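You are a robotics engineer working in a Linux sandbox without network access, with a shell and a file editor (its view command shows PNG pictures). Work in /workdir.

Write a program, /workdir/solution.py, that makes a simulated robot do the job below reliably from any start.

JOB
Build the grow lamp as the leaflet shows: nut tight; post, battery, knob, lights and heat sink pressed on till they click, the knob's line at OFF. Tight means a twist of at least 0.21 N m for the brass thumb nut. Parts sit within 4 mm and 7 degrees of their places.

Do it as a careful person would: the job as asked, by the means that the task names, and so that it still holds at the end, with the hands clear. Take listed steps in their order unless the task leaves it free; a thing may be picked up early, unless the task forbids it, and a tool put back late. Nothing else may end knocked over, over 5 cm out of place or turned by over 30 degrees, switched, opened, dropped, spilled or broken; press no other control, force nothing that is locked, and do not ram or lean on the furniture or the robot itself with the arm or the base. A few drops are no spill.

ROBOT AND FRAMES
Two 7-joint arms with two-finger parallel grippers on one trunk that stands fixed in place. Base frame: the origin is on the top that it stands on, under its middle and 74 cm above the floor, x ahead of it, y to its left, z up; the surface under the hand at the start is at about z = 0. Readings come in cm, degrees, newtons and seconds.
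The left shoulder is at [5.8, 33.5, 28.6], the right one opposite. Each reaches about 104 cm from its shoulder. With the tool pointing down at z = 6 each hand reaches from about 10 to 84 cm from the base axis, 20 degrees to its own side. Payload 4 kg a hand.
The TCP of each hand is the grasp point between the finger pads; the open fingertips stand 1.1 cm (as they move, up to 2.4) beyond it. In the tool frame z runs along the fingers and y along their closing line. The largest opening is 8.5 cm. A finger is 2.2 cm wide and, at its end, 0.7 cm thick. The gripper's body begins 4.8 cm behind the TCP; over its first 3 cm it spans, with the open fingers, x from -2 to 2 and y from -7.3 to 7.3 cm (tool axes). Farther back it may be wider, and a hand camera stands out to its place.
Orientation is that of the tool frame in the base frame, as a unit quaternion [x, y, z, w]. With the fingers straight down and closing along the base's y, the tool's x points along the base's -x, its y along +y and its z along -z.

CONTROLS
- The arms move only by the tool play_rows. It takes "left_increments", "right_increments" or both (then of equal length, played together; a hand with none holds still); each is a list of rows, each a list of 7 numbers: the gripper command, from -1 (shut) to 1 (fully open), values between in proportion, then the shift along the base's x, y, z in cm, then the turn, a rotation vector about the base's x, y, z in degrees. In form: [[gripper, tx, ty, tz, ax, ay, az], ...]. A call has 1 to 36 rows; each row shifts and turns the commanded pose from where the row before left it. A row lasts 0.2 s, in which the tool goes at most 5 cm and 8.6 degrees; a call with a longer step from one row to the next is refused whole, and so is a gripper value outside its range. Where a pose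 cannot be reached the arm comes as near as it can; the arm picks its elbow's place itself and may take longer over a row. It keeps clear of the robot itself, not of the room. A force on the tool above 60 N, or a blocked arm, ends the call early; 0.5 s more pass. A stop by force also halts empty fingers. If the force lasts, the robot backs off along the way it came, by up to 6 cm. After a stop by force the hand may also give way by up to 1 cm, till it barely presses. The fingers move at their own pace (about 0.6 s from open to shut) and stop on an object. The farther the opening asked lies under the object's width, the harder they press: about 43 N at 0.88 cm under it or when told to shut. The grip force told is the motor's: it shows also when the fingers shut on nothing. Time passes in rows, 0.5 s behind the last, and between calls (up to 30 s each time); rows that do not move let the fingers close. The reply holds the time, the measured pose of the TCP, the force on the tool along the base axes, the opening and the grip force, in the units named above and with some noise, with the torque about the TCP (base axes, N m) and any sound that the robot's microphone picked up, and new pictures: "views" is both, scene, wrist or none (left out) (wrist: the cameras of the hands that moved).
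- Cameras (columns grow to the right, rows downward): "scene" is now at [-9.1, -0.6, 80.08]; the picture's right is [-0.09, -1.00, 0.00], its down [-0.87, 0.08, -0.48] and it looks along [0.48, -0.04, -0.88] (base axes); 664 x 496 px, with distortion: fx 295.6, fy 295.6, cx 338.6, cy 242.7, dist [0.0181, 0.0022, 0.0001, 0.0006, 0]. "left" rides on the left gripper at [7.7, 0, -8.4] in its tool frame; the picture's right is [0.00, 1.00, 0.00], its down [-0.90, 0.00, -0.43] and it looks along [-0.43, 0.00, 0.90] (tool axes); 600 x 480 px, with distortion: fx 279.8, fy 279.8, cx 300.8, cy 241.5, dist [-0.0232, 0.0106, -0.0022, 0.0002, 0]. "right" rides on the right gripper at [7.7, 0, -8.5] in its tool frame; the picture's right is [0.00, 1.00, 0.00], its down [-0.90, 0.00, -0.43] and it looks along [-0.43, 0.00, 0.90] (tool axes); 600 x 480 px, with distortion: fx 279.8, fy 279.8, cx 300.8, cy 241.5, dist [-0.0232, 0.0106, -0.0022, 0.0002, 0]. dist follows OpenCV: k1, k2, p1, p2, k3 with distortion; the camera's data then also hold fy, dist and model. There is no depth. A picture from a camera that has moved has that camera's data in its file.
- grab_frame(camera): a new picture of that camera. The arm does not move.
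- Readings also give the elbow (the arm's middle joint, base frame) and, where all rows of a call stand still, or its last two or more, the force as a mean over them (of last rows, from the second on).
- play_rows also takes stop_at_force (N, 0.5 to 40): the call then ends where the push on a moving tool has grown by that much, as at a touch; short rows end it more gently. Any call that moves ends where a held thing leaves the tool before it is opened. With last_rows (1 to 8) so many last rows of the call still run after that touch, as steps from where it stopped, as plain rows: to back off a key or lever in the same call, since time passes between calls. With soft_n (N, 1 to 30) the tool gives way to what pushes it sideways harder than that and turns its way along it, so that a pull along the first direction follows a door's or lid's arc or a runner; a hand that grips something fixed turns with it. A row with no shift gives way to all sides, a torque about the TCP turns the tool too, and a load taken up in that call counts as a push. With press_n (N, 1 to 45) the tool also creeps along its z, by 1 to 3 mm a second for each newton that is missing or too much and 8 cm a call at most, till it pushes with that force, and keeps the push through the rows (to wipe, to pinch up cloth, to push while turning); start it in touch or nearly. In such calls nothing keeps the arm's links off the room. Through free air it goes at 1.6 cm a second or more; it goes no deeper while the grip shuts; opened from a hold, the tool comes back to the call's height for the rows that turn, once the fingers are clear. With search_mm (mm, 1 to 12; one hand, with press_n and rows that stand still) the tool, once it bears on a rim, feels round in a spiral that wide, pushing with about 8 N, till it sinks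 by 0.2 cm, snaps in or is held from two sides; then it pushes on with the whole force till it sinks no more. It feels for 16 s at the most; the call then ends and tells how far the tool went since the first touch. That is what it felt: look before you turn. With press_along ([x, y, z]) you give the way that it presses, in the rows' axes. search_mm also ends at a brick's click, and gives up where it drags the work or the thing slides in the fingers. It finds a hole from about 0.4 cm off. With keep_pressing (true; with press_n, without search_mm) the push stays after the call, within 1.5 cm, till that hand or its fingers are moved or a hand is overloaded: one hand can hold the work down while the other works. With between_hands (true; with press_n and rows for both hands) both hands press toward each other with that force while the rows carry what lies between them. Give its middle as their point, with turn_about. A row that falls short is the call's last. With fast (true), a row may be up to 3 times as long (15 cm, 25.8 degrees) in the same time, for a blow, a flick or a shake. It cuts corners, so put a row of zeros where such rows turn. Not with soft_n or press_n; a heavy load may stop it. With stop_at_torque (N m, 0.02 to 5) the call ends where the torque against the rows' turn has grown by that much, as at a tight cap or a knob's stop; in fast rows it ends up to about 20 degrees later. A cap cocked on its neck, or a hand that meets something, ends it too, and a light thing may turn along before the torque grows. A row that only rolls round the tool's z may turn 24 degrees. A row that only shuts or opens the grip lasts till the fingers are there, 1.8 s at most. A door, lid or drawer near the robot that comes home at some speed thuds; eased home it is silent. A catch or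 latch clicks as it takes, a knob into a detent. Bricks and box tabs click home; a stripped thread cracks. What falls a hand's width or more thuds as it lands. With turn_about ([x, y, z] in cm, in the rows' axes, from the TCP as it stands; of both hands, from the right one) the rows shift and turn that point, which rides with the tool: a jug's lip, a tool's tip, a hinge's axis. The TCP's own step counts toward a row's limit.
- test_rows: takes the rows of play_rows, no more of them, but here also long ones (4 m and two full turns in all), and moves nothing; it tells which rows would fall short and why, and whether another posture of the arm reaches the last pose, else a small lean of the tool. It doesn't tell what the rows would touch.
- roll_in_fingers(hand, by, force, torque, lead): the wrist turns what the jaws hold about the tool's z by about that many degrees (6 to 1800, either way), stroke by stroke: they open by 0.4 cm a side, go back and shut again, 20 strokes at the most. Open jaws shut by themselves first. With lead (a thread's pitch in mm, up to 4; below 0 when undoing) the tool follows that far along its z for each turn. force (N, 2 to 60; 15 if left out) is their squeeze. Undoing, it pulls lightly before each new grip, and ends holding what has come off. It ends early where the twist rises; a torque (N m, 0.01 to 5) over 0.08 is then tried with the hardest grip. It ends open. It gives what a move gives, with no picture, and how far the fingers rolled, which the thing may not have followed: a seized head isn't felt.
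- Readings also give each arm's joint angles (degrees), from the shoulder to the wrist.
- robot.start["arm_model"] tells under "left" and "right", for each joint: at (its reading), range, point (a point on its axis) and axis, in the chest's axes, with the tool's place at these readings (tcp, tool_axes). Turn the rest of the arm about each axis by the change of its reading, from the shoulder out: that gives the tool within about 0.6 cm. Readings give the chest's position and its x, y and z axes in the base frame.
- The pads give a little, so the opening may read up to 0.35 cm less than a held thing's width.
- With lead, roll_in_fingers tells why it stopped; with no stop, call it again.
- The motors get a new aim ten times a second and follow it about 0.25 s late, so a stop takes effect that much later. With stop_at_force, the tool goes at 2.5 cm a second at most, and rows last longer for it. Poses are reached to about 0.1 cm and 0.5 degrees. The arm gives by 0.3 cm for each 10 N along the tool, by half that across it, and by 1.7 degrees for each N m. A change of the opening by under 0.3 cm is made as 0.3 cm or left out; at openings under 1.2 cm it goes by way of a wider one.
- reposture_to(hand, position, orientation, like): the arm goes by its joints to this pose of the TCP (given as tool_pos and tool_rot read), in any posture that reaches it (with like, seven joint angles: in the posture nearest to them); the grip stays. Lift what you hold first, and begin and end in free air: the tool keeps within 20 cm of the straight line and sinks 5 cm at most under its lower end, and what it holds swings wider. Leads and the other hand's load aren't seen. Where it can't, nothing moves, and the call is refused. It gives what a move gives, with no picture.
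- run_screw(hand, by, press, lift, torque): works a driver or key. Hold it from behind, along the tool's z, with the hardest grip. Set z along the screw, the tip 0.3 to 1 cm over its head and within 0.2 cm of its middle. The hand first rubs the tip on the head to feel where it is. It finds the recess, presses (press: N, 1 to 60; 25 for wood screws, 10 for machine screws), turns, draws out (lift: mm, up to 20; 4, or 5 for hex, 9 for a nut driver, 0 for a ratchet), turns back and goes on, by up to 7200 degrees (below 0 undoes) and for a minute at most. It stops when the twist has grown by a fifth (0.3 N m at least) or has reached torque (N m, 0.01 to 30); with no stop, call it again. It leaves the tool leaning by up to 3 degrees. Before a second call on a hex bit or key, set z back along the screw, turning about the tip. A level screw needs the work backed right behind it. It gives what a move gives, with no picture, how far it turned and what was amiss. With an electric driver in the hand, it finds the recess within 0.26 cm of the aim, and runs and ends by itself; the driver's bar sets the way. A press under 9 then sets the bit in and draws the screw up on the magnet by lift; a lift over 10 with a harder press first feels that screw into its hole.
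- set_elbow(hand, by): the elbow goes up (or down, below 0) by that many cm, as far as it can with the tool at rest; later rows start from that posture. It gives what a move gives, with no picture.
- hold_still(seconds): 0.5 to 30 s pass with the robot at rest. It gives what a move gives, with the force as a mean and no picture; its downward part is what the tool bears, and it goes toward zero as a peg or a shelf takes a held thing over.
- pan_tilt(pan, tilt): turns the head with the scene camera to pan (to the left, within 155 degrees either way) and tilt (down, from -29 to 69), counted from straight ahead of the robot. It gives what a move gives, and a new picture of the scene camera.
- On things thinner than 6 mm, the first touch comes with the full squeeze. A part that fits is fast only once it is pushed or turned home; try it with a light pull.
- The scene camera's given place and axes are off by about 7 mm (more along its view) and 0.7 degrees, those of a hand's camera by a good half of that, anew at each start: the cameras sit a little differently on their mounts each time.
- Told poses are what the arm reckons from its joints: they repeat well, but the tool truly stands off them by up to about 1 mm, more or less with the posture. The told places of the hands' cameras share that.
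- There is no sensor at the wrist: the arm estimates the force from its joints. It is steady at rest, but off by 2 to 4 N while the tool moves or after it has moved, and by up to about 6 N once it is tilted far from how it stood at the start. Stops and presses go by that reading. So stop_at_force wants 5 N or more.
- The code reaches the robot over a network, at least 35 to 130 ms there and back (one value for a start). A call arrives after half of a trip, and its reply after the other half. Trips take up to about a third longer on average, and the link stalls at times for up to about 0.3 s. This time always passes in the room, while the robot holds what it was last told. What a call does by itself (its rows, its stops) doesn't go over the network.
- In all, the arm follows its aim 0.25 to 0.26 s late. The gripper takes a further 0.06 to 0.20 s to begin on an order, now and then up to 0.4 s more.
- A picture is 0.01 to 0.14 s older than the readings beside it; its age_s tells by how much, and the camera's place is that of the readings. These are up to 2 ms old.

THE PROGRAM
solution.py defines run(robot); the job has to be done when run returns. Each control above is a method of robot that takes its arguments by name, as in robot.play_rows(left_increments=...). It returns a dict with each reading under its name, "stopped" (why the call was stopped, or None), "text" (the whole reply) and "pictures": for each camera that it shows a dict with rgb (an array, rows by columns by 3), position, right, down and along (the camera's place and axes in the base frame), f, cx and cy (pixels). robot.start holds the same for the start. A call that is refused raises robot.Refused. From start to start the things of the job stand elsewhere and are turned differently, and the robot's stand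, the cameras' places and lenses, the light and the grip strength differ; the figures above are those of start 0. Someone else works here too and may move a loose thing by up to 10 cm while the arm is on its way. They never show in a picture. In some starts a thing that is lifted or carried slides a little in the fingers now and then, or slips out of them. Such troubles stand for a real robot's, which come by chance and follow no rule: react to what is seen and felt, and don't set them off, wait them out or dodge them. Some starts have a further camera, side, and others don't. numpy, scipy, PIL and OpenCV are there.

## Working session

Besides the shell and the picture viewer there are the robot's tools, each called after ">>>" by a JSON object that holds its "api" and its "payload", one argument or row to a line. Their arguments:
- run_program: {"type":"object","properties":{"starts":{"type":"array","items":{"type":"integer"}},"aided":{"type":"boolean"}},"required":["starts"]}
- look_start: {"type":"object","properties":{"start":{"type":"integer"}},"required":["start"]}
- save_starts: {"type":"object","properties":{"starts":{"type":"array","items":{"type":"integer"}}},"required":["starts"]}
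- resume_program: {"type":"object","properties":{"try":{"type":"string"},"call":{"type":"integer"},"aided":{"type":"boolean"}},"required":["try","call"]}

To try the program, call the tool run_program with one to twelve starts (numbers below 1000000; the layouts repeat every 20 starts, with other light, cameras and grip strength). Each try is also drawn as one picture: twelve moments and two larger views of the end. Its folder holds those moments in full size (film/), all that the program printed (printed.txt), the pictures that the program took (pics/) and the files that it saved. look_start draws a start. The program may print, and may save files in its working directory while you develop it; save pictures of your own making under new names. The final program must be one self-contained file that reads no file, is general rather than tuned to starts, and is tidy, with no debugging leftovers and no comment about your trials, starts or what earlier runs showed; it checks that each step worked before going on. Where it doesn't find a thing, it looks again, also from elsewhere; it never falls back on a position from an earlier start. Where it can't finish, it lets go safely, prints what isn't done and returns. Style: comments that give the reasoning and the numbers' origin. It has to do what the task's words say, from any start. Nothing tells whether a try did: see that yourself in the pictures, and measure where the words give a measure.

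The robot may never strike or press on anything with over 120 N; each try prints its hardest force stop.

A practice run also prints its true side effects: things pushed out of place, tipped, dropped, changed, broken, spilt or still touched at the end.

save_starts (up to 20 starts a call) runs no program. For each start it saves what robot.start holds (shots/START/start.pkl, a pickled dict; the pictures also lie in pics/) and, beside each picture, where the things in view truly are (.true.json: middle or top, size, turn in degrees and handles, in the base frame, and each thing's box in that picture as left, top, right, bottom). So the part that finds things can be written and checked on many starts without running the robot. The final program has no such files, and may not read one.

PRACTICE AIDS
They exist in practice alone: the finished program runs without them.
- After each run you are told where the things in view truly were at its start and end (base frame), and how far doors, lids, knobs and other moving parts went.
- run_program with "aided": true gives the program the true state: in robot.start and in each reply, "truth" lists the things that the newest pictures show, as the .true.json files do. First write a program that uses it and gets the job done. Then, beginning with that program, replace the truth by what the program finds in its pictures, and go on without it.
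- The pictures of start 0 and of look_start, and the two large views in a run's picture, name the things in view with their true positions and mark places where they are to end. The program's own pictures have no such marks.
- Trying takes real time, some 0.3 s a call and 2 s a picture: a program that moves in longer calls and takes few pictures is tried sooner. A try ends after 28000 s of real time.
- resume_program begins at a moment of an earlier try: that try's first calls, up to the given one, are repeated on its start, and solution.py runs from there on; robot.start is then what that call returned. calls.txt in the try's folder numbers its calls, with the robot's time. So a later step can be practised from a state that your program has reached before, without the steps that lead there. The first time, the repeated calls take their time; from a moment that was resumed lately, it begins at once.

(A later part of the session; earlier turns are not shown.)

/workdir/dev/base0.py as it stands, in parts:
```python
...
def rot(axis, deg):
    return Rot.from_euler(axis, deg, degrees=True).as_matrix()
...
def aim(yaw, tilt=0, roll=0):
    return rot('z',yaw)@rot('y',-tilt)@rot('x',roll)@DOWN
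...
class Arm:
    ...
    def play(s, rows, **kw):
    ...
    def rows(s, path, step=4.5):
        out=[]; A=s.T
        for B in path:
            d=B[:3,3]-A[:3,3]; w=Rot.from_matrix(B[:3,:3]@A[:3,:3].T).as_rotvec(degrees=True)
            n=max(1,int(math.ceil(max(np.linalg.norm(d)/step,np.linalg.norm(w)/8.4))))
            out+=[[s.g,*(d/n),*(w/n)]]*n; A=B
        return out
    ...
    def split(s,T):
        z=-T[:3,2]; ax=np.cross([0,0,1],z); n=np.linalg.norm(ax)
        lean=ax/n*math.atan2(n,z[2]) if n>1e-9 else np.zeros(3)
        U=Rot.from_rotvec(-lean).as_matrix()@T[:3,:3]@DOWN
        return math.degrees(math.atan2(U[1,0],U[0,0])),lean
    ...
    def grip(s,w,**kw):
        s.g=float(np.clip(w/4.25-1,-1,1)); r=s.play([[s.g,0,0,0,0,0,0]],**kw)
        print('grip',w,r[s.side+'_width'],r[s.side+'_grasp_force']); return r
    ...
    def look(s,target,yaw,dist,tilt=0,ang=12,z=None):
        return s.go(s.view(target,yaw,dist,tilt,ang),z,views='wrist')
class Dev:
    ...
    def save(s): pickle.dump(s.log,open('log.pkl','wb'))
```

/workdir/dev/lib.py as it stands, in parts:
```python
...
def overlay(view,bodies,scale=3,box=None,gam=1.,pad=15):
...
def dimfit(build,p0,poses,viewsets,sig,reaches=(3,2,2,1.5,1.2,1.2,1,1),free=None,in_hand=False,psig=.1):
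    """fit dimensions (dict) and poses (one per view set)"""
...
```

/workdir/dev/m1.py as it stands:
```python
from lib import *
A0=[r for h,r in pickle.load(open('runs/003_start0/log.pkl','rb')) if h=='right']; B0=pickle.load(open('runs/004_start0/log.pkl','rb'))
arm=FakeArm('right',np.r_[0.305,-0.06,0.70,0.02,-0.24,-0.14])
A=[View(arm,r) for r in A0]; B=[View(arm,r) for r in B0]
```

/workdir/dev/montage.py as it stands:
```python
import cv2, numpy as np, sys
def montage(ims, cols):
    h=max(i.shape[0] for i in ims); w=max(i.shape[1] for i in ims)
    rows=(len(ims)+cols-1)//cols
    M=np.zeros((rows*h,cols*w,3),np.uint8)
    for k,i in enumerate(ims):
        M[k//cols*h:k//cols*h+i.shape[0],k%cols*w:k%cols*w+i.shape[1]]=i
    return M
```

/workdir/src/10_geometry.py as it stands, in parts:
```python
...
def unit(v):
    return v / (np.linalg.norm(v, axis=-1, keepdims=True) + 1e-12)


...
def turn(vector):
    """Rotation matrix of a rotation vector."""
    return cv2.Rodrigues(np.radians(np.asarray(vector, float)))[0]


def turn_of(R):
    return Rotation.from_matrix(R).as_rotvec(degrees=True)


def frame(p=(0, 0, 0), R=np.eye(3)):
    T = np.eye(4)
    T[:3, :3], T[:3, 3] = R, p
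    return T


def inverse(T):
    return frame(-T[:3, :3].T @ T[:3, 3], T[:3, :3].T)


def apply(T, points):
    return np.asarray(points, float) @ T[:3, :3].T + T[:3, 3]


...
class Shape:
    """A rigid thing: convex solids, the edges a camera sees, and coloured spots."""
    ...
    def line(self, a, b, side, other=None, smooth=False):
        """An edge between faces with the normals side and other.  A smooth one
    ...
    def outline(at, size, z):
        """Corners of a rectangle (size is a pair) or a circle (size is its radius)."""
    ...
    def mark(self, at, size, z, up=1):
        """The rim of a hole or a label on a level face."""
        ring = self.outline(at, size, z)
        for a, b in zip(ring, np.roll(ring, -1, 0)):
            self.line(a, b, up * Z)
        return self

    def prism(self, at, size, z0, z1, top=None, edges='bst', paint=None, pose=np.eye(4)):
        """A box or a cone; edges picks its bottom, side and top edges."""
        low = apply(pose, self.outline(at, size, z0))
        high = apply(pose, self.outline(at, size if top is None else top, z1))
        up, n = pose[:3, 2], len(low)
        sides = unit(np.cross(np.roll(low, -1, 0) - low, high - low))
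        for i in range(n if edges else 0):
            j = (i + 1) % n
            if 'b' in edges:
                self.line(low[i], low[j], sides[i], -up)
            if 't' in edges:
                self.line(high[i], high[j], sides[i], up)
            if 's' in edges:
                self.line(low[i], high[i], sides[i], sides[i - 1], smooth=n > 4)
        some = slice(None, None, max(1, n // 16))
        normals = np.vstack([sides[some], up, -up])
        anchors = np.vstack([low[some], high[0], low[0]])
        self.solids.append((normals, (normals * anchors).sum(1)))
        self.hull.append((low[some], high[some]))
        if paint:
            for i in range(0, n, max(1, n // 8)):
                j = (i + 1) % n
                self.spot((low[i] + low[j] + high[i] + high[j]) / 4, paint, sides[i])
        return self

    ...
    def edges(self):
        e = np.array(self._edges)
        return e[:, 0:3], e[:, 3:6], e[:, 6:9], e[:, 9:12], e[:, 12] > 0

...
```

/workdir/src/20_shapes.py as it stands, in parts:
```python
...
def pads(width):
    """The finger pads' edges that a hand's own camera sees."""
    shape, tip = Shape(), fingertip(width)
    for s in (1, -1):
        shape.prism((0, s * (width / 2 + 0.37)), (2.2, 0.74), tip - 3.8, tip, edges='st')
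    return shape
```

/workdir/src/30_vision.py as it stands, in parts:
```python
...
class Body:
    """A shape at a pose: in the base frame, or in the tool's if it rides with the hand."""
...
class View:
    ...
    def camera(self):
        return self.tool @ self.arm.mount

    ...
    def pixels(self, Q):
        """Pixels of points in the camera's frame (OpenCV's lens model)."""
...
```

View /workdir/view/a.png

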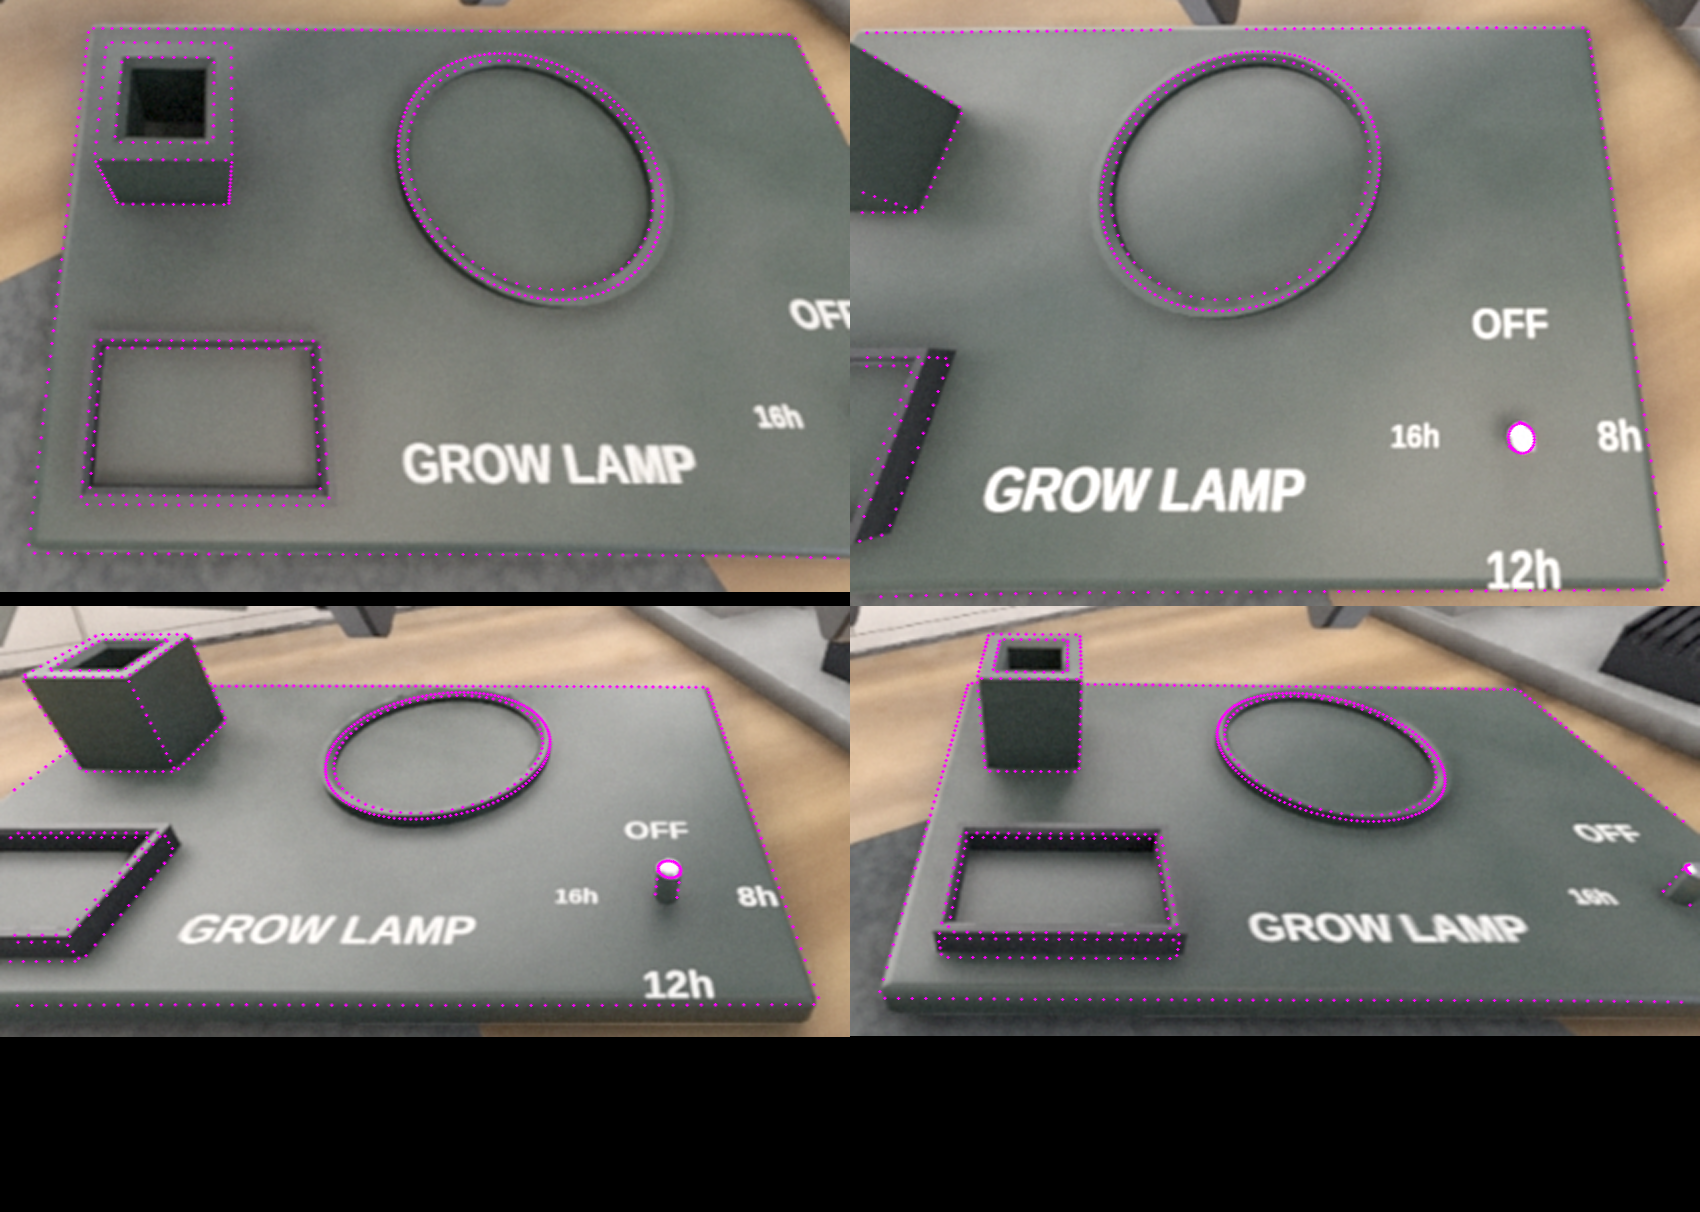

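```bash
cd /workdir; python3 - <<'E'
s=open('src/10_geometry.py').read()
s=s.replace('''    def prism(self, at''','''    def rounding(self, size, z, radius):
        """The outline of a box's rounded top edges."""
        for t in np.radians([0, 22.5, 45, 67.5, 90]):
            ring = self.outline((0, 0), np.subtract(size, 2 * radius * (1 - math.sin(t))),
                                z - radius * (1 - math.cos(t)))
            for a, b in zip(ring, np.roll(ring, -1, 0)):
                out = unit(np.cross(b - a, Z))
                self.line(a, b, *(math.sin(t + d) * out + math.cos(t + d) * Z
                                  for d in (-np.pi / 16, np.pi / 16)), smooth=True)
        return self

    def prism(self, at''')
open('src/10_geometry.py','w').write(s)
E
cat > dev/m2.py <<'E'
from m1 import *
def foot(h,f,sx,sy,so,sm,sh,rx,ry,ro,ri,rh,bx,by,bl,bw,bt,bh,px,py,pr,ph):
    s=Shape().prism((0,0),(22.7,13.7),0,h-.05,edges='').rounding((23,14),h,f)
    s.prism((sx,sy),(so,so),h,sh).mark((sx,sy),(sm,sm),sh)
    s.prism((rx,ry),ro,h,rh,edges='bt').mark((rx,ry),ri,rh)
    s.prism((bx,by),(bl+2*bt,bw+2*bt),h,bh).mark((bx,by),(bl,bw),bh)
    s.prism((px,py),pr,h,ph,edges='st')
    return s
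p,b=dimfit(foot,dict(h=1.2,f=.25,sx=-8.5,sy=2.6,so=3.1,sm=2.25,sh=4.6,rx=1.5,ry=2.2,ro=3.7,ri=3.45,rh=1.55,bx=-7.5,by=-4.2,bl=5.1,bw=2.9,bt=.25,bh=2.0,px=8.5,py=-4.2,pr=.3,ph=2.2),[frame([28.17,-2.47,0],turn(-117.14*Z))]*8,[[v] for v in A[:8]],[.05,.05,0.03,0.1,0.1,.2],reaches=(2,1.5,1.2,1,1,1))
ims=[overlay(A[i],[b[i]],600,gam=.7) for i in (3,4)]
def head(cs,ch,hs,nw,nh,x0,x1,y0,y1,h,r,a,b,c,l0,l1,ll,lw,lh,ly,lyw,lx):
    s=Shape().prism((0,0),(cs,cs),0,ch).mark((0,0),(hs,hs),ch)
    s.prism((2.55,0),(2.4,nw),0,nh,edges='t')
    s.prism(((x0+x1)/2,(y0+y1)/2),(x1-x0,y1-y0),0,h)
    for x in (a,b,c): s.mark((x,0),r,h)
    for x in (l0,l1): s.prism((x,0),(lw,ll),h,lh,edges='t')
    for x in (a,b): s.mark((x,ly),(lx,lyw),h)
    return s
p,b=dimfit(head,dict(cs=2.7,ch=2.0,hs=1.25,nw=1.8,nh=1.6,x0=3.85,x1=16.1,y0=-2.35,y1=2.35,h=1.6,r=.93,a=6.25,b=10,c=13.75,l0=4.35,l1=15.6,ll=3.7,lw=.25,lh=2.0,ly=-1.8,lyw=1,lx=3.1),[frame([37.42,-23.5,.4],turn(-90*Z))]*5,[[A[i]] for i in (8,9,10,12,15)],[.07,.07,0.03,0.1,0.1,.3])
ims+=[overlay(A[i],[b[k]],600,gam=1.5) for k,i in ((0,8),(1,9),(4,15))]
def sink(L,W,H,t):
    s=Shape().prism((0,0),(L,W),0,H,edges='bs')
    for y in np.linspace(-W/2+t/2,W/2-t/2,8)[[0,-1]]: s.mark((0,y),(L,t),H)
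    return s
p,b=dimfit(sink,dict(L=12.3,W=4.7,H=2.4,t=.15),[frame([27.45,-28.8,.4],turn(-82*Z))]*4,[[A[i]] for i in (10,11,12,15)],[.07,.07,0.03,0.1,0.1,.3])
ims+=[overlay(A[i],[b[k]],600,gam=.5) for k,i in ((3,15),)]
cv2.imwrite('view/a.png',montage(ims,3))
E
python3 dev/m2.py
python3 - <<'E'
import sys; sys.path.insert(0,'dev')
from m1 import *
from lib import *
def crop(v,p,r,gam=1):
    uv=v.pixels(apply(inverse(v.camera),p)); k=280/np.linalg.norm(v.camera[:3,3]-p)*r
    im=cv2.getRectSubPix(v.rgb[...,::-1].copy(),(int(2*k),int(2*k)),tuple(map(float,uv)))
    return cv2.resize((255*(im/255)**gam).astype(np.uint8),(300,300),interpolation=cv2.INTER_CUBIC)[::-1,::-1]
ims=[crop(B[2],np.array([21.7,30.4,1.1]),2.2),crop(B[3],np.array([21.7,30.5,1.1]),2.8),crop(B[3],np.array([21.6,36.6,.8]),2,.6),crop(B[5],np.array([21.6,36.4,.8]),2.5,.6),crop(B[4],np.array([27.8,36.1,1.3]),2.2,1.5),crop(B[5],np.array([27.8,36,1.3]),2.2,1.5),
crop(B[5],np.array([36.6,35.3,1.4]),4.5),crop(B[1],np.array([22,23.6,1.8]),3.5),crop(A[15],np.array([18.6,-36.9,1.5]),2.2),crop(A[3],np.array([21.5,-24.5,1.5]),2.5),crop(B[9],np.array([31.9,25.3,14]),3),crop(B[7],np.array([31.9,25.3,14]),3)]
cv2.imwrite('view/b.png',montage(ims,6))
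E
```

```text
h=1.180(17) f=0.319(20) sx=-8.510(8) sy=2.625(7) so=3.090(5) sm=2.269(8) sh=4.593(16) rx=1.510(6) ry=2.201(5) ro=3.686(4) ri=3.460(5) rh=1.513(16) bx=-7.462(8) by=-4.181(6) bl=5.167(10) bw=2.977(8) bt=0.182(4) bh=1.978(16) px=8.455(13) py=-4.132(12) pr=0.262(7) ph=2.232(32)
  pose [28.17 -2.46  0.01] [  -0.02    0.08 -117.02] score 0.73
  pose [28.18 -2.5   0.03] [   0.     -0.1  -116.98] score 0.72
  pose [28.16 -2.51  0.  ] [   0.26    0.19 -117.09] score 0.74
  pose [28.17 -2.48  0.01] [   0.05   -0.15 -117.2 ] score 0.74
  pose [28.19 -2.49  0.01] [  -0.06   -0.26 -117.48] score 0.74
  pose [28.2  -2.46 -0.04] [  -0.22   -0.01 -117.1 ] score 0.75
  pose [28.15 -2.51 -0.  ] [  -0.08   -0.07 -117.07] score 0.72
  pose [28.19 -2.48 -0.02] [  -0.08    0.02 -117.06] score 0.75
cs=2.690(7) ch=1.995(11) hs=1.218(9) nw=1.746(12) nh=1.725(13) x0=3.809(8) x1=16.204(20) y0=-2.406(6) y1=2.405(7) h=1.363(10) r=0.946(4) a=6.209(8) b=10.024(12) c=13.825(17) l0=4.339(7) l1=15.667(21) ll=3.729(32) lw=0.293(9) lh=1.862(16) ly=-1.856(5) lyw=1.130(7) lx=3.184(12)
  pose [ 37.46 -23.6    0.42] [  0.12  -0.06 -90.13] score 0.92
  pose [ 37.55 -23.54   0.41] [ -0.04   0.01 -89.99] score 0.91
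  pose [ 37.49 -23.56   0.42] [  0.02  -0.04 -89.89] score 0.86
  pose [ 37.51 -23.56   0.41] [  0.02  -0.01 -89.88] score 0.88
  pose [ 37.53 -23.59   0.43] [ -0.04  -0.   -90.09] score 0.83
L=12.256(24) W=4.687(10) H=2.435(13) t=0.205(4)
  pose [ 27.48 -28.88   0.4 ] [ -0.03   0.05 -82.47] score 0.86
  pose [ 27.48 -28.85   0.41] [ -0.08   0.05 -82.56] score 0.81
  pose [ 27.5  -28.86   0.41] [ -0.11   0.11 -82.46] score 0.76
  pose [ 27.5  -28.88   0.39] [ -0.08   0.01 -82.51] score 0.75
```

View /workdir/view/a.png

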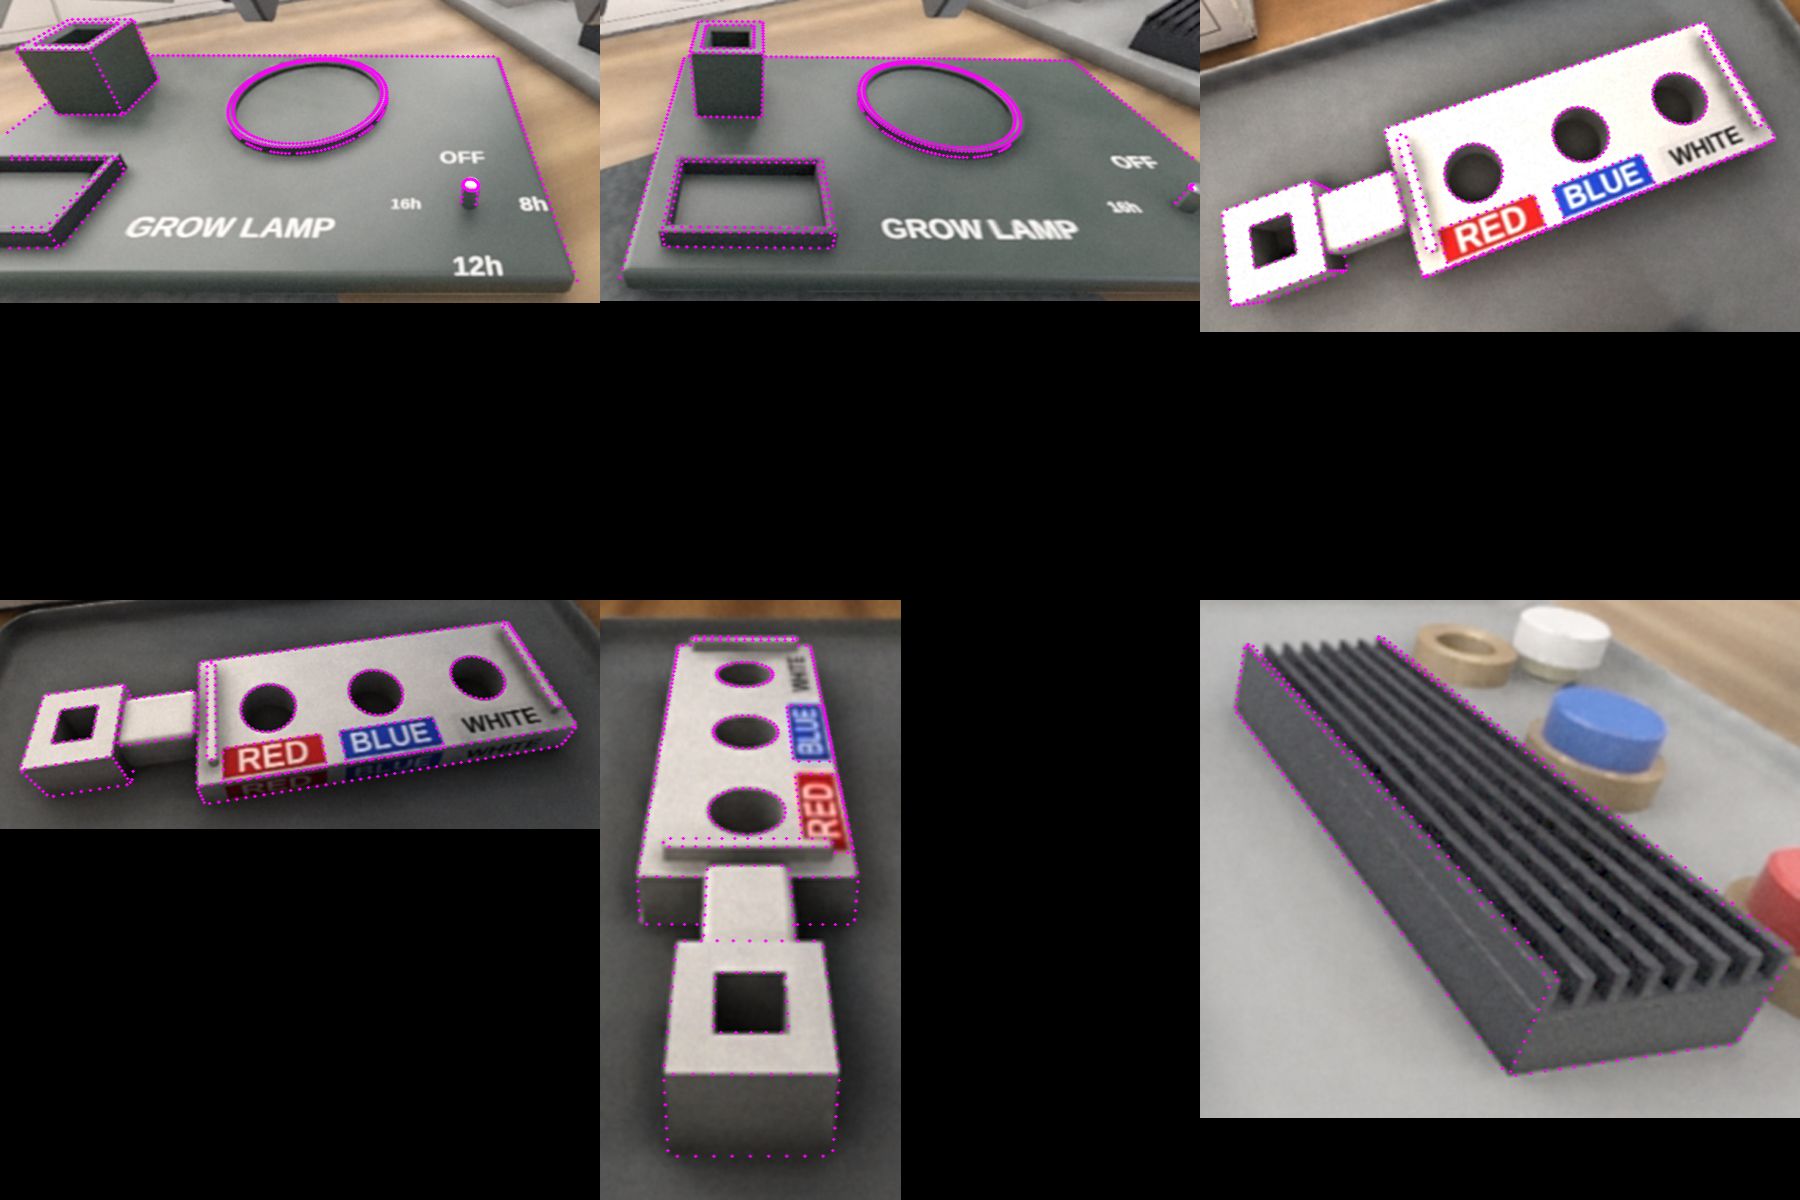

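View /workdir/view/b.png

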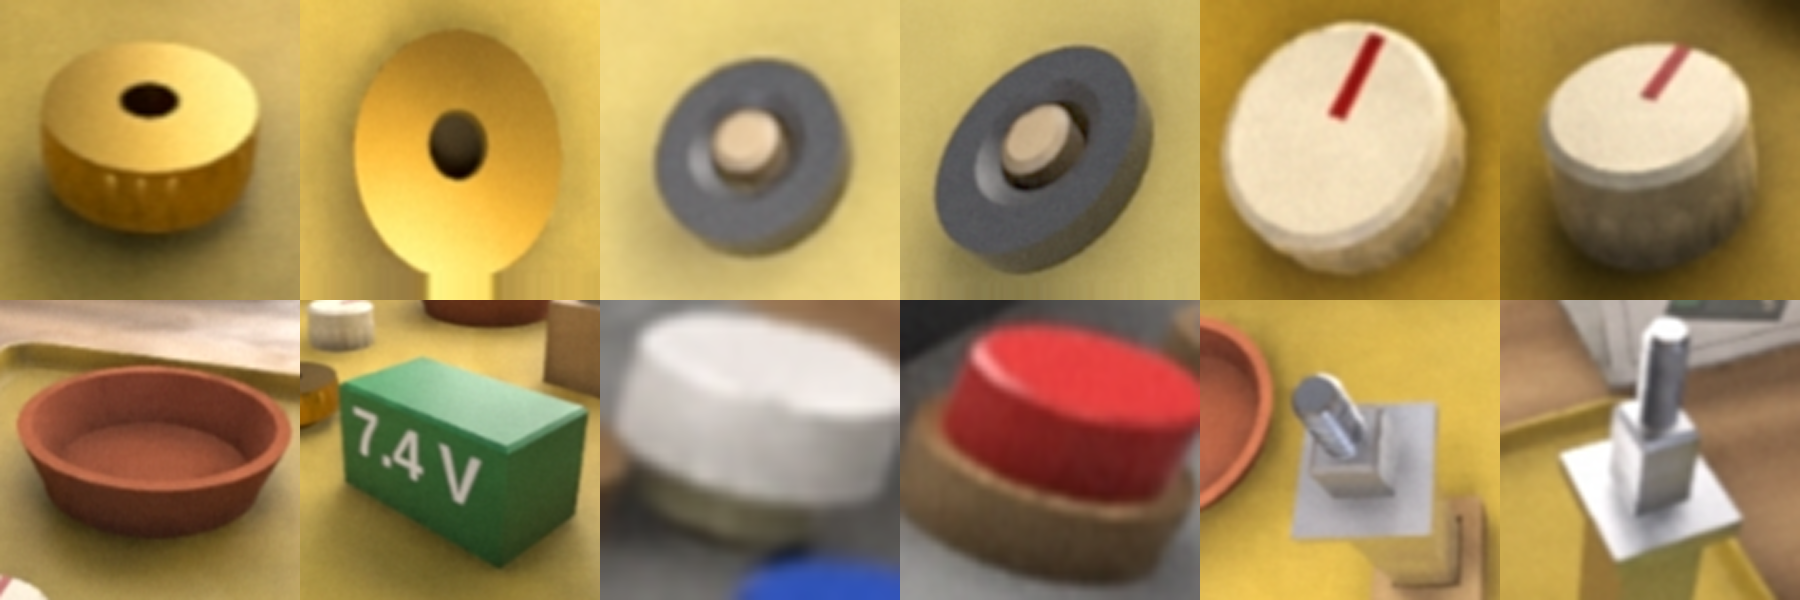

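```bash
cd /workdir; cat > dev/m3.py <<'E'
from m1 import *
S=[.1,.1,0.0,0,0,0]; ims=[]
def go(name,build,p0,pose,vs,sig=S,gam=1,show=(0,-1),**k):
    print(name); p,b=dimfit(build,p0,[pose],[vs],sig,**k)
    for i in show: ims.append(overlay(vs[i],b,300,gam=gam,pad=8))
go('saucer',lambda rb,rt,ri,h:Shape().prism((0,0),rb,0,h,rt).mark((0,0),ri,h),dict(rb=3.3,rt=3.9,ri=3.55,h=2),frame([36.6,35.3,.4]),[B[i] for i in (5,6,7,9)],show=(0,))
go('nut',lambda r,ri,h:Shape().prism((0,0),r,0,h).mark((0,0),ri,h),dict(r=1.5,ri=.4,h=1.4),frame([21.7,30.45,.4]),[B[i] for i in (0,1,2,3)],show=(2,))
go('spacer',lambda r,ri,h,pr,ph:Shape().prism((0,0),r,0,h).mark((0,0),ri,h).prism((0,0),pr,0,ph,edges='t'),dict(r=1.1,ri=.6,h=.8,pr=.35,ph=1.0),frame([21.6,36.5,.4]),[B[i] for i in (0,1,2,3,5)],show=(3,4),gam=.6)
go('knob',lambda r,rt,h,h1,a,b,w:Shape().prism((0,0),r,0,h1).prism((0,0),r,h1,h,rt,edges='t').mark((0,(a+b)/2),(w,b-a),h),dict(r=1.38,rt=1.25,h=1.8,h1=1.65,a=.2,b=1.25,w=.2),frame([27.8,36.1,.4],turn(-88*Z)),[B[i] for i in (2,3,4,5)],[.1,.1,0,0,0,2],show=(2,3))
go('batt',lambda L,W,h:Shape().prism((0,0),(L,W),0,h),dict(L=5,W=2.8,h=2.8),frame([22,23.55,.4],turn(-88*Z)),[B[i] for i in (0,1,2)],[.1,.1,0,0,0,2],show=(1,))
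go('light',lambda r,h,h0,rs:Shape().prism((0,0),r,h0,h).prism((0,0),rs,0,h0,edges='bs'),dict(r=1.3,h=2.2,h0=1.2,rs=.9),frame([18.6,-36.9,.4]),[A[i] for i in (5,7,12,15)],show=(3,))
go('ring',lambda r,h,ri:Shape().prism((0,0),r,0,h).mark((0,0),ri,h),dict(r=1.7,h=1.2,ri=1),frame([21.5,-37.5,.4]),[A[i] for i in (5,7,10,12,15)],show=(3,))
def post(w,c,c0,c1,t,t1,r,h,hw,hh):
    return Shape().prism((0,0),(w,w),0,c0,edges='s').prism((0,0),(c,c),c0,c1).prism((0,0),(t,t),c1,t1).prism((0,0),r,t1,h,edges='st').prism((0,0),(hw,hw),0,hh)
go('post',post,dict(w=1.8,c=2.7,c0=12,c1=12.5,t=1.2,t1=14.4,r=.39,h=16.6,hw=3.3,hh=3.0),frame([31.9,25.3,.4],turn(-88*Z)),[B[i] for i in (6,7,9,10,11)],[.1,.1,0,.3,.3,2],show=(2,3,4))
cv2.imwrite('view/a.png',montage(ims,6))
# pads
def pad(xw,t,dz,dy,L):
    s=Shape()
    return s
for i in (13,14,15,16):
    v=B[i]; b=fit(Body(pads(v.width),np.eye(4),True),[v],[.1,.1,.1,.5,.5,.5]); print(v.width,b.pose[:3,3],turn_of(b.pose[:3,:3]),b.score)
cv2.imwrite('view/b.png',montage([overlay(B[i],[Body(pads(B[i].width),np.eye(4),True)],3,box=np.array([100,260,400,440]),gam=.6) for i in (13,16)],2))
E
python3 dev/m3.py
```

```text
saucer
rb=3.125(18) rt=3.898(5) ri=3.469(6) h=2.020(9)
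  pose [36.64 35.2   0.4 ] [-0. -0. -0.] score 0.90
nut
r=1.505(3) ri=0.420(6) h=1.435(8)
  pose [21.81 30.48  0.4 ] [-0.  0. -0.] score 0.81
spacer
r=1.102(4) ri=0.650(6) h=0.822(15) pr=0.329(8) ph=1.018(23)
  pose [21.61 36.41  0.4 ] [-0.  0.  0.] score 0.64
knob
r=1.411(4) rt=1.283(6) h=1.778(13) h1=1.579(16) a=0.093(25) b=1.205(27) w=0.203(17)
  pose [27.87 36.15  0.4 ] [ -0.    -0.   -88.69] score 0.71
batt
L=5.018(7) W=2.846(8) h=2.701(5)
  pose [22.11 23.55  0.4 ] [  0.    -0.   -88.13] score 0.74
light
r=1.304(8) h=2.169(19) h0=1.064(22) rs=0.862(19)
  pose [ 18.62 -36.94   0.4 ] [-0.  0. -0.] score 0.87
ring
r=1.607(4) h=1.037(13) ri=0.957(6)
  pose [ 21.5  -37.58   0.4 ] [-0. -0.  0.] score 0.83
post
w=1.805(6) c=2.666(9) c0=11.969(8) c1=12.511(8) t=1.217(8) t1=14.341(13) r=0.315(6) h=16.622(16) hw=3.315(9) hh=2.987(12)
  pose [31.92 25.18  0.4 ] [ -0.05  -0.13 -88.28] score 0.75
8.51 [-0.03 -0.   -0.06] [0.37 0.36 0.27] 0.579548453211262
6.05 [-0.04 -0.02  0.  ] [0.06 0.16 0.21] 0.6830625976385442
4.03 [-0.05 -0.02 -0.13] [-0.13 -0.26  0.29] 0.687460574463303
2.64 [-0.15 -0.02 -0.14] [ 0.09 -0.19  0.19] 0.742923260735937
```

View /workdir/view/a.png

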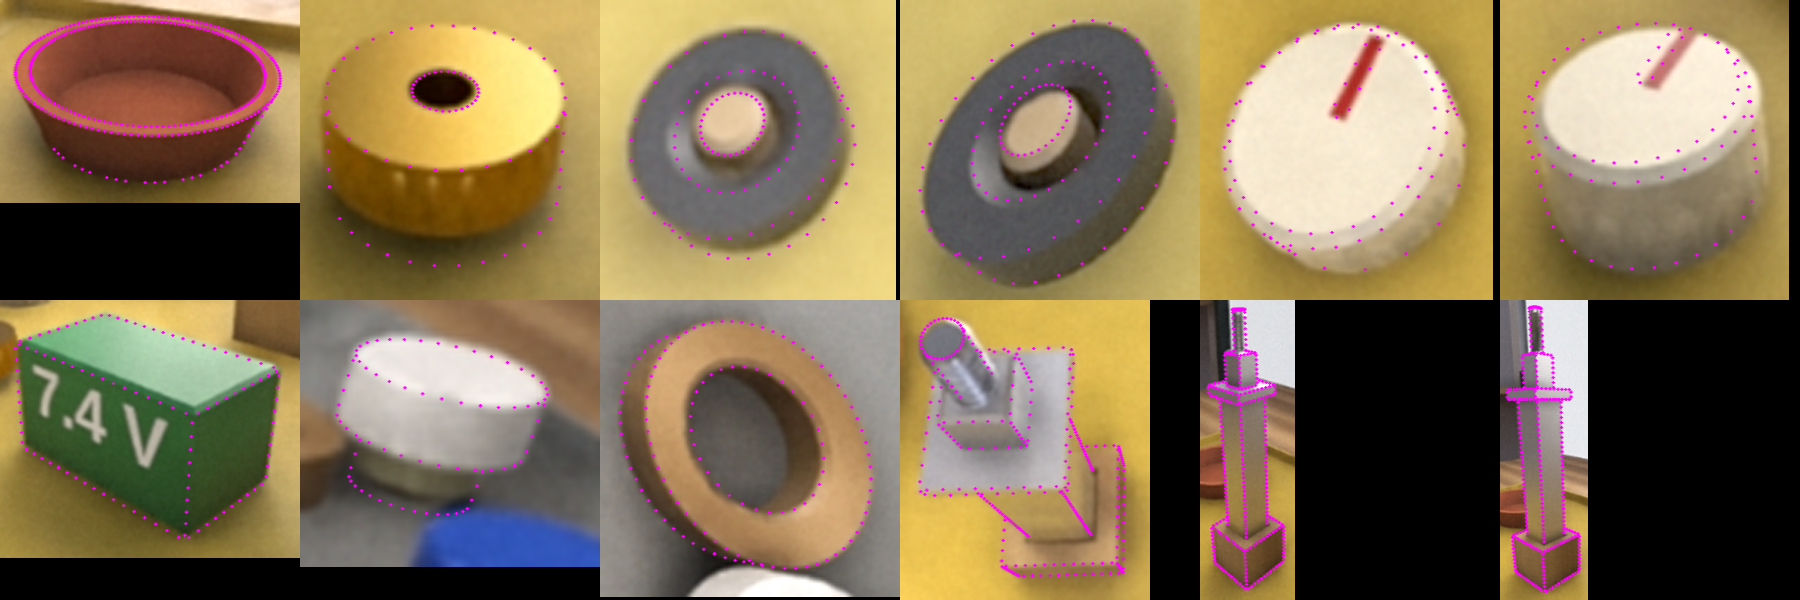

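View /workdir/view/b.png

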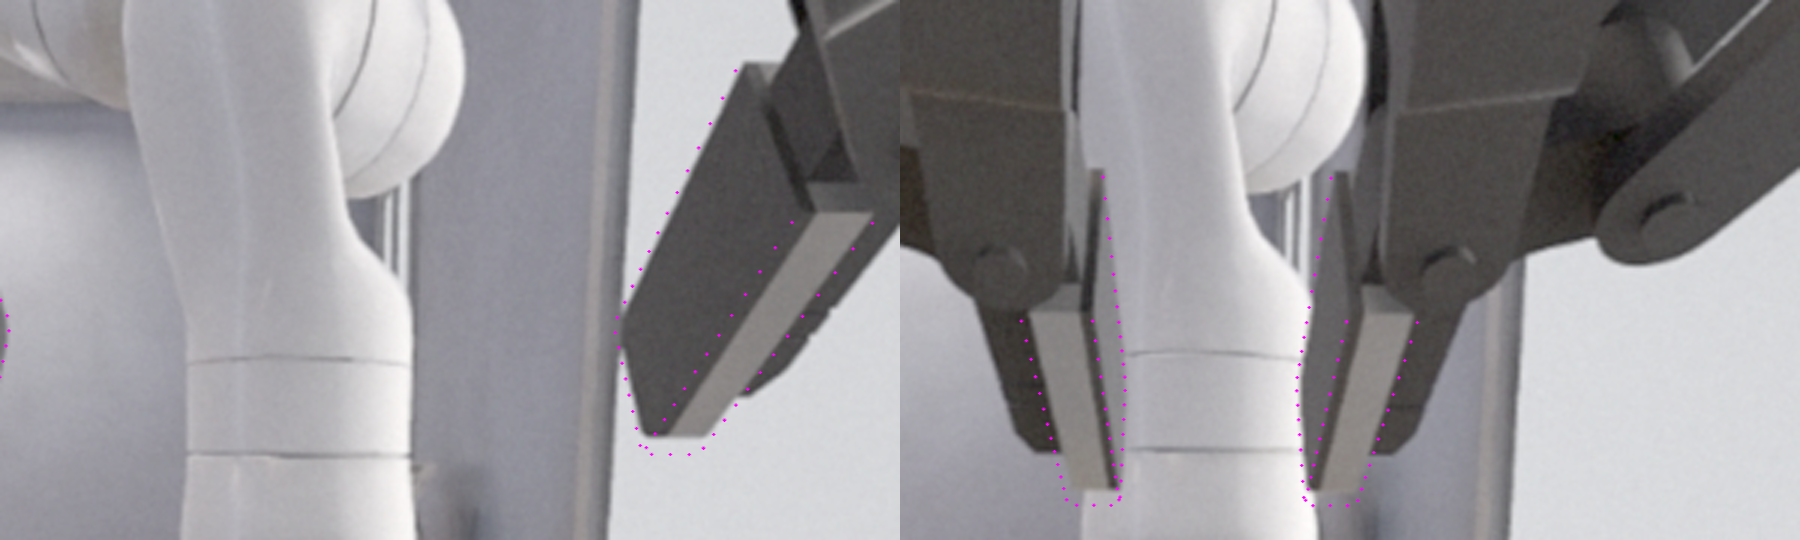

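```bash
cd /workdir; cat > dev/exp.py <<'E'
def short(r,side):
    skip=('left_','right_','chest','head pan','time_s','left joints','right joints')
    return ' | '.join(l for l in r['text'].split('\n') if not l.startswith(skip))+f" t={r['time_s']} pos={r[side+'_tool_pos']} F={r[side+'_contact_force']} M={r[side+'_moment']} w={r[side+'_width']} gf={r[side+'_grasp_force']}"
def tip(w):
    s=(w/2-.55)/5.75; return -3.3+5.75*math.sqrt(1-s*s)
FOOT=frame([28.17,-2.47,0],rot('z',-117.1))
def F(x,y,z): return (FOOT@[x,y,z,1])[:3]
def truth(r,n): return [(t['centre'],t['yaw'],t['tilt']) for t in r.get('truth',[]) if n in t['name']]
def settle(a,T,n=2):
    for k in range(n):
        r=a.play(a.rows([T])); print('   settle',(a.T[:3,3]-T[:3,3]).round(2),Rot.from_matrix(a.T[:3,:3]@T[:3,:3].T).as_rotvec(degrees=True).round(1))
def pick(a,p,yaw,w,tipz,lean=0,z=24,op=None):
    R=aim(yaw,lean); a.g=min(1,(op or w+1.6)/4.25-1)
    T=frame(np.array(p)+[0,0,tipz+1.1*abs(math.sin(math.radians(lean)))]-R[:,2]*tip(w),R)
    H=T.copy(); H[2,3]+=3.5
    a.go(H,z=z,views='wrist'); a.line(T,step=1.5); settle(a,T,1); r=a.grip(0); print(short(r,a.side))
    off=a.T[:3,3]-p
    H=a.T.copy(); H[2,3]+=4; r=a.line(H,step=1,views='wrist')
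    return R.T@off
def show(a,b,yaw=0,at=(38,5,30)):
    a.go(frame(at,aim(yaw)),z=26)
    sg=a.sg
    b.look(np.array(at)+[0,0,-2.5],-90*sg,14,tilt=100,z=26)
    b.go(frame([25,58*sg,32],aim(130*sg)))
def hover(a,p,yaw,off,up,lean=0,z=24):
    R=aim(yaw,lean); T=frame(np.array(p)+R@off,R); H=T.copy(); H[2,3]+=up+2
    a.go(H,z=z,views='wrist'); H[2,3]-=1.7; a.line(H,step=1); settle(a,H); print('SEAT z',T[2,3].round(2)); return T
def press(a,n,rows=5,**k):
    r=a.play([[a.g,0,0,0,0,0,0]]*rows,press_n=n,**k); print('press',n,k,short(r,a.side)); return r
def release(a,w,name):
    r=a.grip(w); print(short(r,a.side)); H=a.T.copy(); H[2,3]+=5; r=a.line(H,step=1.5,views='wrist'); print(name,truth(r,name),short(r,a.side))
def run(robot):
    d=Dev(robot); L,R=d.L,d.R
    L.go(frame([25,58,32],aim(130)))
    off=pick(R,np.array([37,31.5,.4]),20,7.8,.7,lean=10)
    hover(R,F(1.5,2.2,1.2),-27,off,.3,lean=10)
    r=R.play([[R.g,0,0,-.2,0,0,0]]*6,stop_at_force=6); print(short(r,'right'))
    release(R,8.5,'saucer')
    off=pick(R,np.array([22,20,.4]),0,2.8,1.2,op=4.4) if 0 else pick(R,np.array([22,20,.4]),-90,2.8,1.2)
    show(R,L,-45)
    hover(R,F(-7.48,-4.2,1.2),-117,off,.8)
    press(R,6); press(R,15); press(R,30); press(R,45)
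    release(R,4,'battery')
    off=pick(R,np.array([28.2,32.5,.4]),0,2.8,.4)
    show(R,L,0)
    hover(R,F(8.48,-4.16,1.2),-27,off,1.0)
    press(R,6); press(R,15); press(R,30); press(R,45)
    release(R,4,'knob')
    off=pick(R,np.array([32,21.5,.4]),0,1.2,12.6,op=3)
    hover(R,F(-8.5,2.62,1.2),-27,off,3.4)
    press(R,6,10); press(R,15); press(R,30); press(R,45)
    release(R,3,'post')
    d.save()
E
cat dev/base0.py dev/exp.py > solution.py
```

```text
(no output)
```

>>> {"api": "run_program", "payload": {
  "starts": [0],
  "aided": true
}}

```text
start 0: the program ran to its end; ended at 128 s after 66 calls; force stops 1, the hardest at 60 N; side effects: none; picture: runs/005_start0/film.png
truly, at the start (base frame, cm): lamp foot middle [28.2, -2.4, 2.3], turned -117.0 degrees; clay saucer middle [37.0, 31.5, 1.4], turned -90.0 degrees; white lamp head middle [37.5, -30.9, 1.4], turned -90.0 degrees; black spacer middle [22.0, 33.0, 0.8], turned -90.0 degrees; green battery middle [22.0, 20.0, 1.8], turned -90.0 degrees; timer knob middle [28.2, 32.5, 1.3], turned -90.0 degrees; square lamp post middle [32.0, 21.5, 8.7], turned -90.0 degrees; brass thumb nut middle [22.0, 27.0, 1.1], turned -90.0 degrees; red plug-in light middle [21.5, -24.5, 1.5], turned -90.0 degrees; blue plug-in light middle [21.5, -31.0, 1.5], turned -90.0 degrees; white plug-in light middle [18.6, -36.9, 1.5], turned -101.0 degrees; black heat sink middle [27.5, -28.8, 1.6], turned -82.0 degrees; grow lamp leaflet middle [55.5, -2.0, 13.3], turned -90.0 degrees; yellow lamp tray middle [30.0, 27.0, 1.7], turned -90.0 degrees; grey lamp tray middle [30.0, -31.0, 0.7], turned -90.0 degrees
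truly, at the end (base frame, cm): lamp foot middle [28.1, -2.5, 2.3], turned -117.0 degrees; clay saucer middle [29.3, -4.8, 2.2], turned -137.0 degrees; white lamp head middle [37.5, -30.9, 1.4], turned -90.0 degrees; black spacer middle [22.0, 33.0, 0.8], turned -90.0 degrees; green battery middle [27.8, 6.1, 2.6], turned -117.0 degrees; timer knob middle [20.5, -8.1, 2.1], turned -117.0 degrees; square lamp post middle [34.2, 3.9, 9.5], turned -117.0 degrees; brass thumb nut middle [22.0, 27.0, 1.1], turned -90.0 degrees; red plug-in light middle [21.5, -24.5, 1.5], turned -90.0 degrees; blue plug-in light middle [21.5, -31.0, 1.5], turned -90.0 degrees; white plug-in light middle [18.6, -36.9, 1.5], turned -101.0 degrees; black heat sink middle [27.5, -28.8, 1.6], turned -82.0 degrees; grow lamp leaflet middle [55.5, -2.0, 13.3], turned -90.0 degrees; yellow lamp tray middle [30.0, 27.0, 1.7], turned -90.0 degrees; blue towel middle [21.9, 52.0, 2.0], its own corners [[20.0, 52.3, 0.1], [13.4, 47.8, 1.2], [30.0, 46.6, 1.5], [36.3, 48.4, 0.1]], 21% lying open; grey lamp tray middle [30.0, -31.0, 0.7], turned -90.0 degrees
2  8.6] err [0.01 0.05 0.06] [-0.  -0.1 -0. ] [  9.3  52.6 -81.2 131.6  64.9  60.4  21.4] nom [ 60.  21.   0. 133.   0.  25.  93.] [-2.1, -1.3, -1.8]
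knob [([20.5, -8.1, 2.1], -117.0, 0)] stops so far: 2, the hardest at 60 N t=104.7 pos=[20.53, -8.11, 8.64] F=[-2.1, -1.3, -1.8] M=[0.36, -0.13, -0.04] w=4.0 gf=0.1
right to [32.  21.5 18.9] err [ 0.04 -0.06 -0.07] [-0.1 -0.2  0. ] [ 39.8  65.4 -79.7  58.1  64.   94.9  83.3] nom [ 64.  45.   0.  60.  -0.  75. 116.] [-2.1, -0.3, -0.2]
right to [32.  21.5 15.4] err [-0.04  0.05 -0.05] [-0.2  0.2  0.3] [ 39.   68.3 -79.6  60.9  65.9  92.1  82. ] nom [ 64.  47.   0.  63.   0.  70. 116.] [-1.9, 0.6, 1.0]
   settle [0.08 0.04 0.13] [ 0.5  0.2 -0.2]
grip 0 1.2 42.7
stops so far: 2, the hardest at 60 N t=111.3 pos=[32.08, 21.45, 15.47] F=[-1.1, -0.5, 0.3] M=[-0.04, -0.14, -0.06] w=1.2 gf=42.7
right to [32.1 21.4 19.5] err [-0.04  0.07  0.06] [ 0.6 -0.1 -0. ] [ 39.6  65.  -80.   57.7  63.6  95.   83.5] nom [ 64.  46.   0.  59.  -0.  76. 115.] [-1.1, -0.4, -3.7]
right to [34.4  3.8 21.7] err [-0.01 -0.03 -0.08] [-0.5 -0.1  0.3] [ 12.1  54.9 -86.2  88.5  54.8  88.3  54.5] nom [ 52.  26.   0.  90.  -0.  64. 101.] [-1.3, -0.6, -1.4]
right to [34.4  3.8 20. ] err [0.04 0.01 0.08] [ 0.1 -0.1 -0.2] [ 11.7  55.8 -85.3  90.5  55.9  85.9  53.3] nom [ 52.  27.   0.  92.  -0.  61. 101.] [0.0, 0.3, -2.4]
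   settle [-0.02 -0.02 -0.01] [ 0.1  0.4 -0.2]
   settle [-0.04 -0.03 -0.04] [-0.  -0.1  0.4]
SEAT z 16.27
press 6 {} stops so far: 2, the hardest at 60 N t=119.6 pos=[34.42, 3.84, 17.1] F=[-1.5, -0.5, -0.8] M=[0.13, 0.07, -0.06] w=1.2 gf=42.8
press 15 {} stops so far: 2, the hardest at 60 N t=121.1 pos=[34.45, 3.91, 16.36] F=[-1.4, -2.7, 14.5] M=[-0.01, 0.08, -0.07] w=1.2 gf=42.2
press 30 {} heard: snap | stops so far: 2, the hardest at 60 N t=122.7 pos=[34.33, 3.91, 16.23] F=[-5.0, -6.4, 28.3] M=[-0.03, 0.09, -0.11] w=1.2 gf=42.5
press 45 {} stops so far: 2, the hardest at 60 N t=124.2 pos=[34.31, 3.91, 16.14] F=[-5.5, -10.5, 44.7] M=[-0.18, 0.28, -0.06] w=1.2 gf=42.9
grip 3 3.01 0.0
stops so far: 2, the hardest at 60 N t=126.2 pos=[34.3, 3.9, 16.13] F=[-0.7, -0.1, -1.3] M=[0.06, -0.01, -0.08] w=3.01 gf=0.0
right to [34.3  3.9 21.1] err [ 0.13 -0.08 -2.28] [0. 0. 0.] [ 11.9  55.4 -82.9  91.7  55.5  83.2  54. ] nom [ 53.  26.   0.  91.   0.  63. 101.] [-2.9, 0.9, -2.0]
post [([34.2, 3.9, 9.5], -117.0, 0)] stops so far: 2, the hardest at 60 N t=127.6 pos=[34.43, 3.82, 18.85] F=[-2.9, 0.9, -2.0] M=[0.02, -0.31, -0.2] w=3.01 gf=0.1
```

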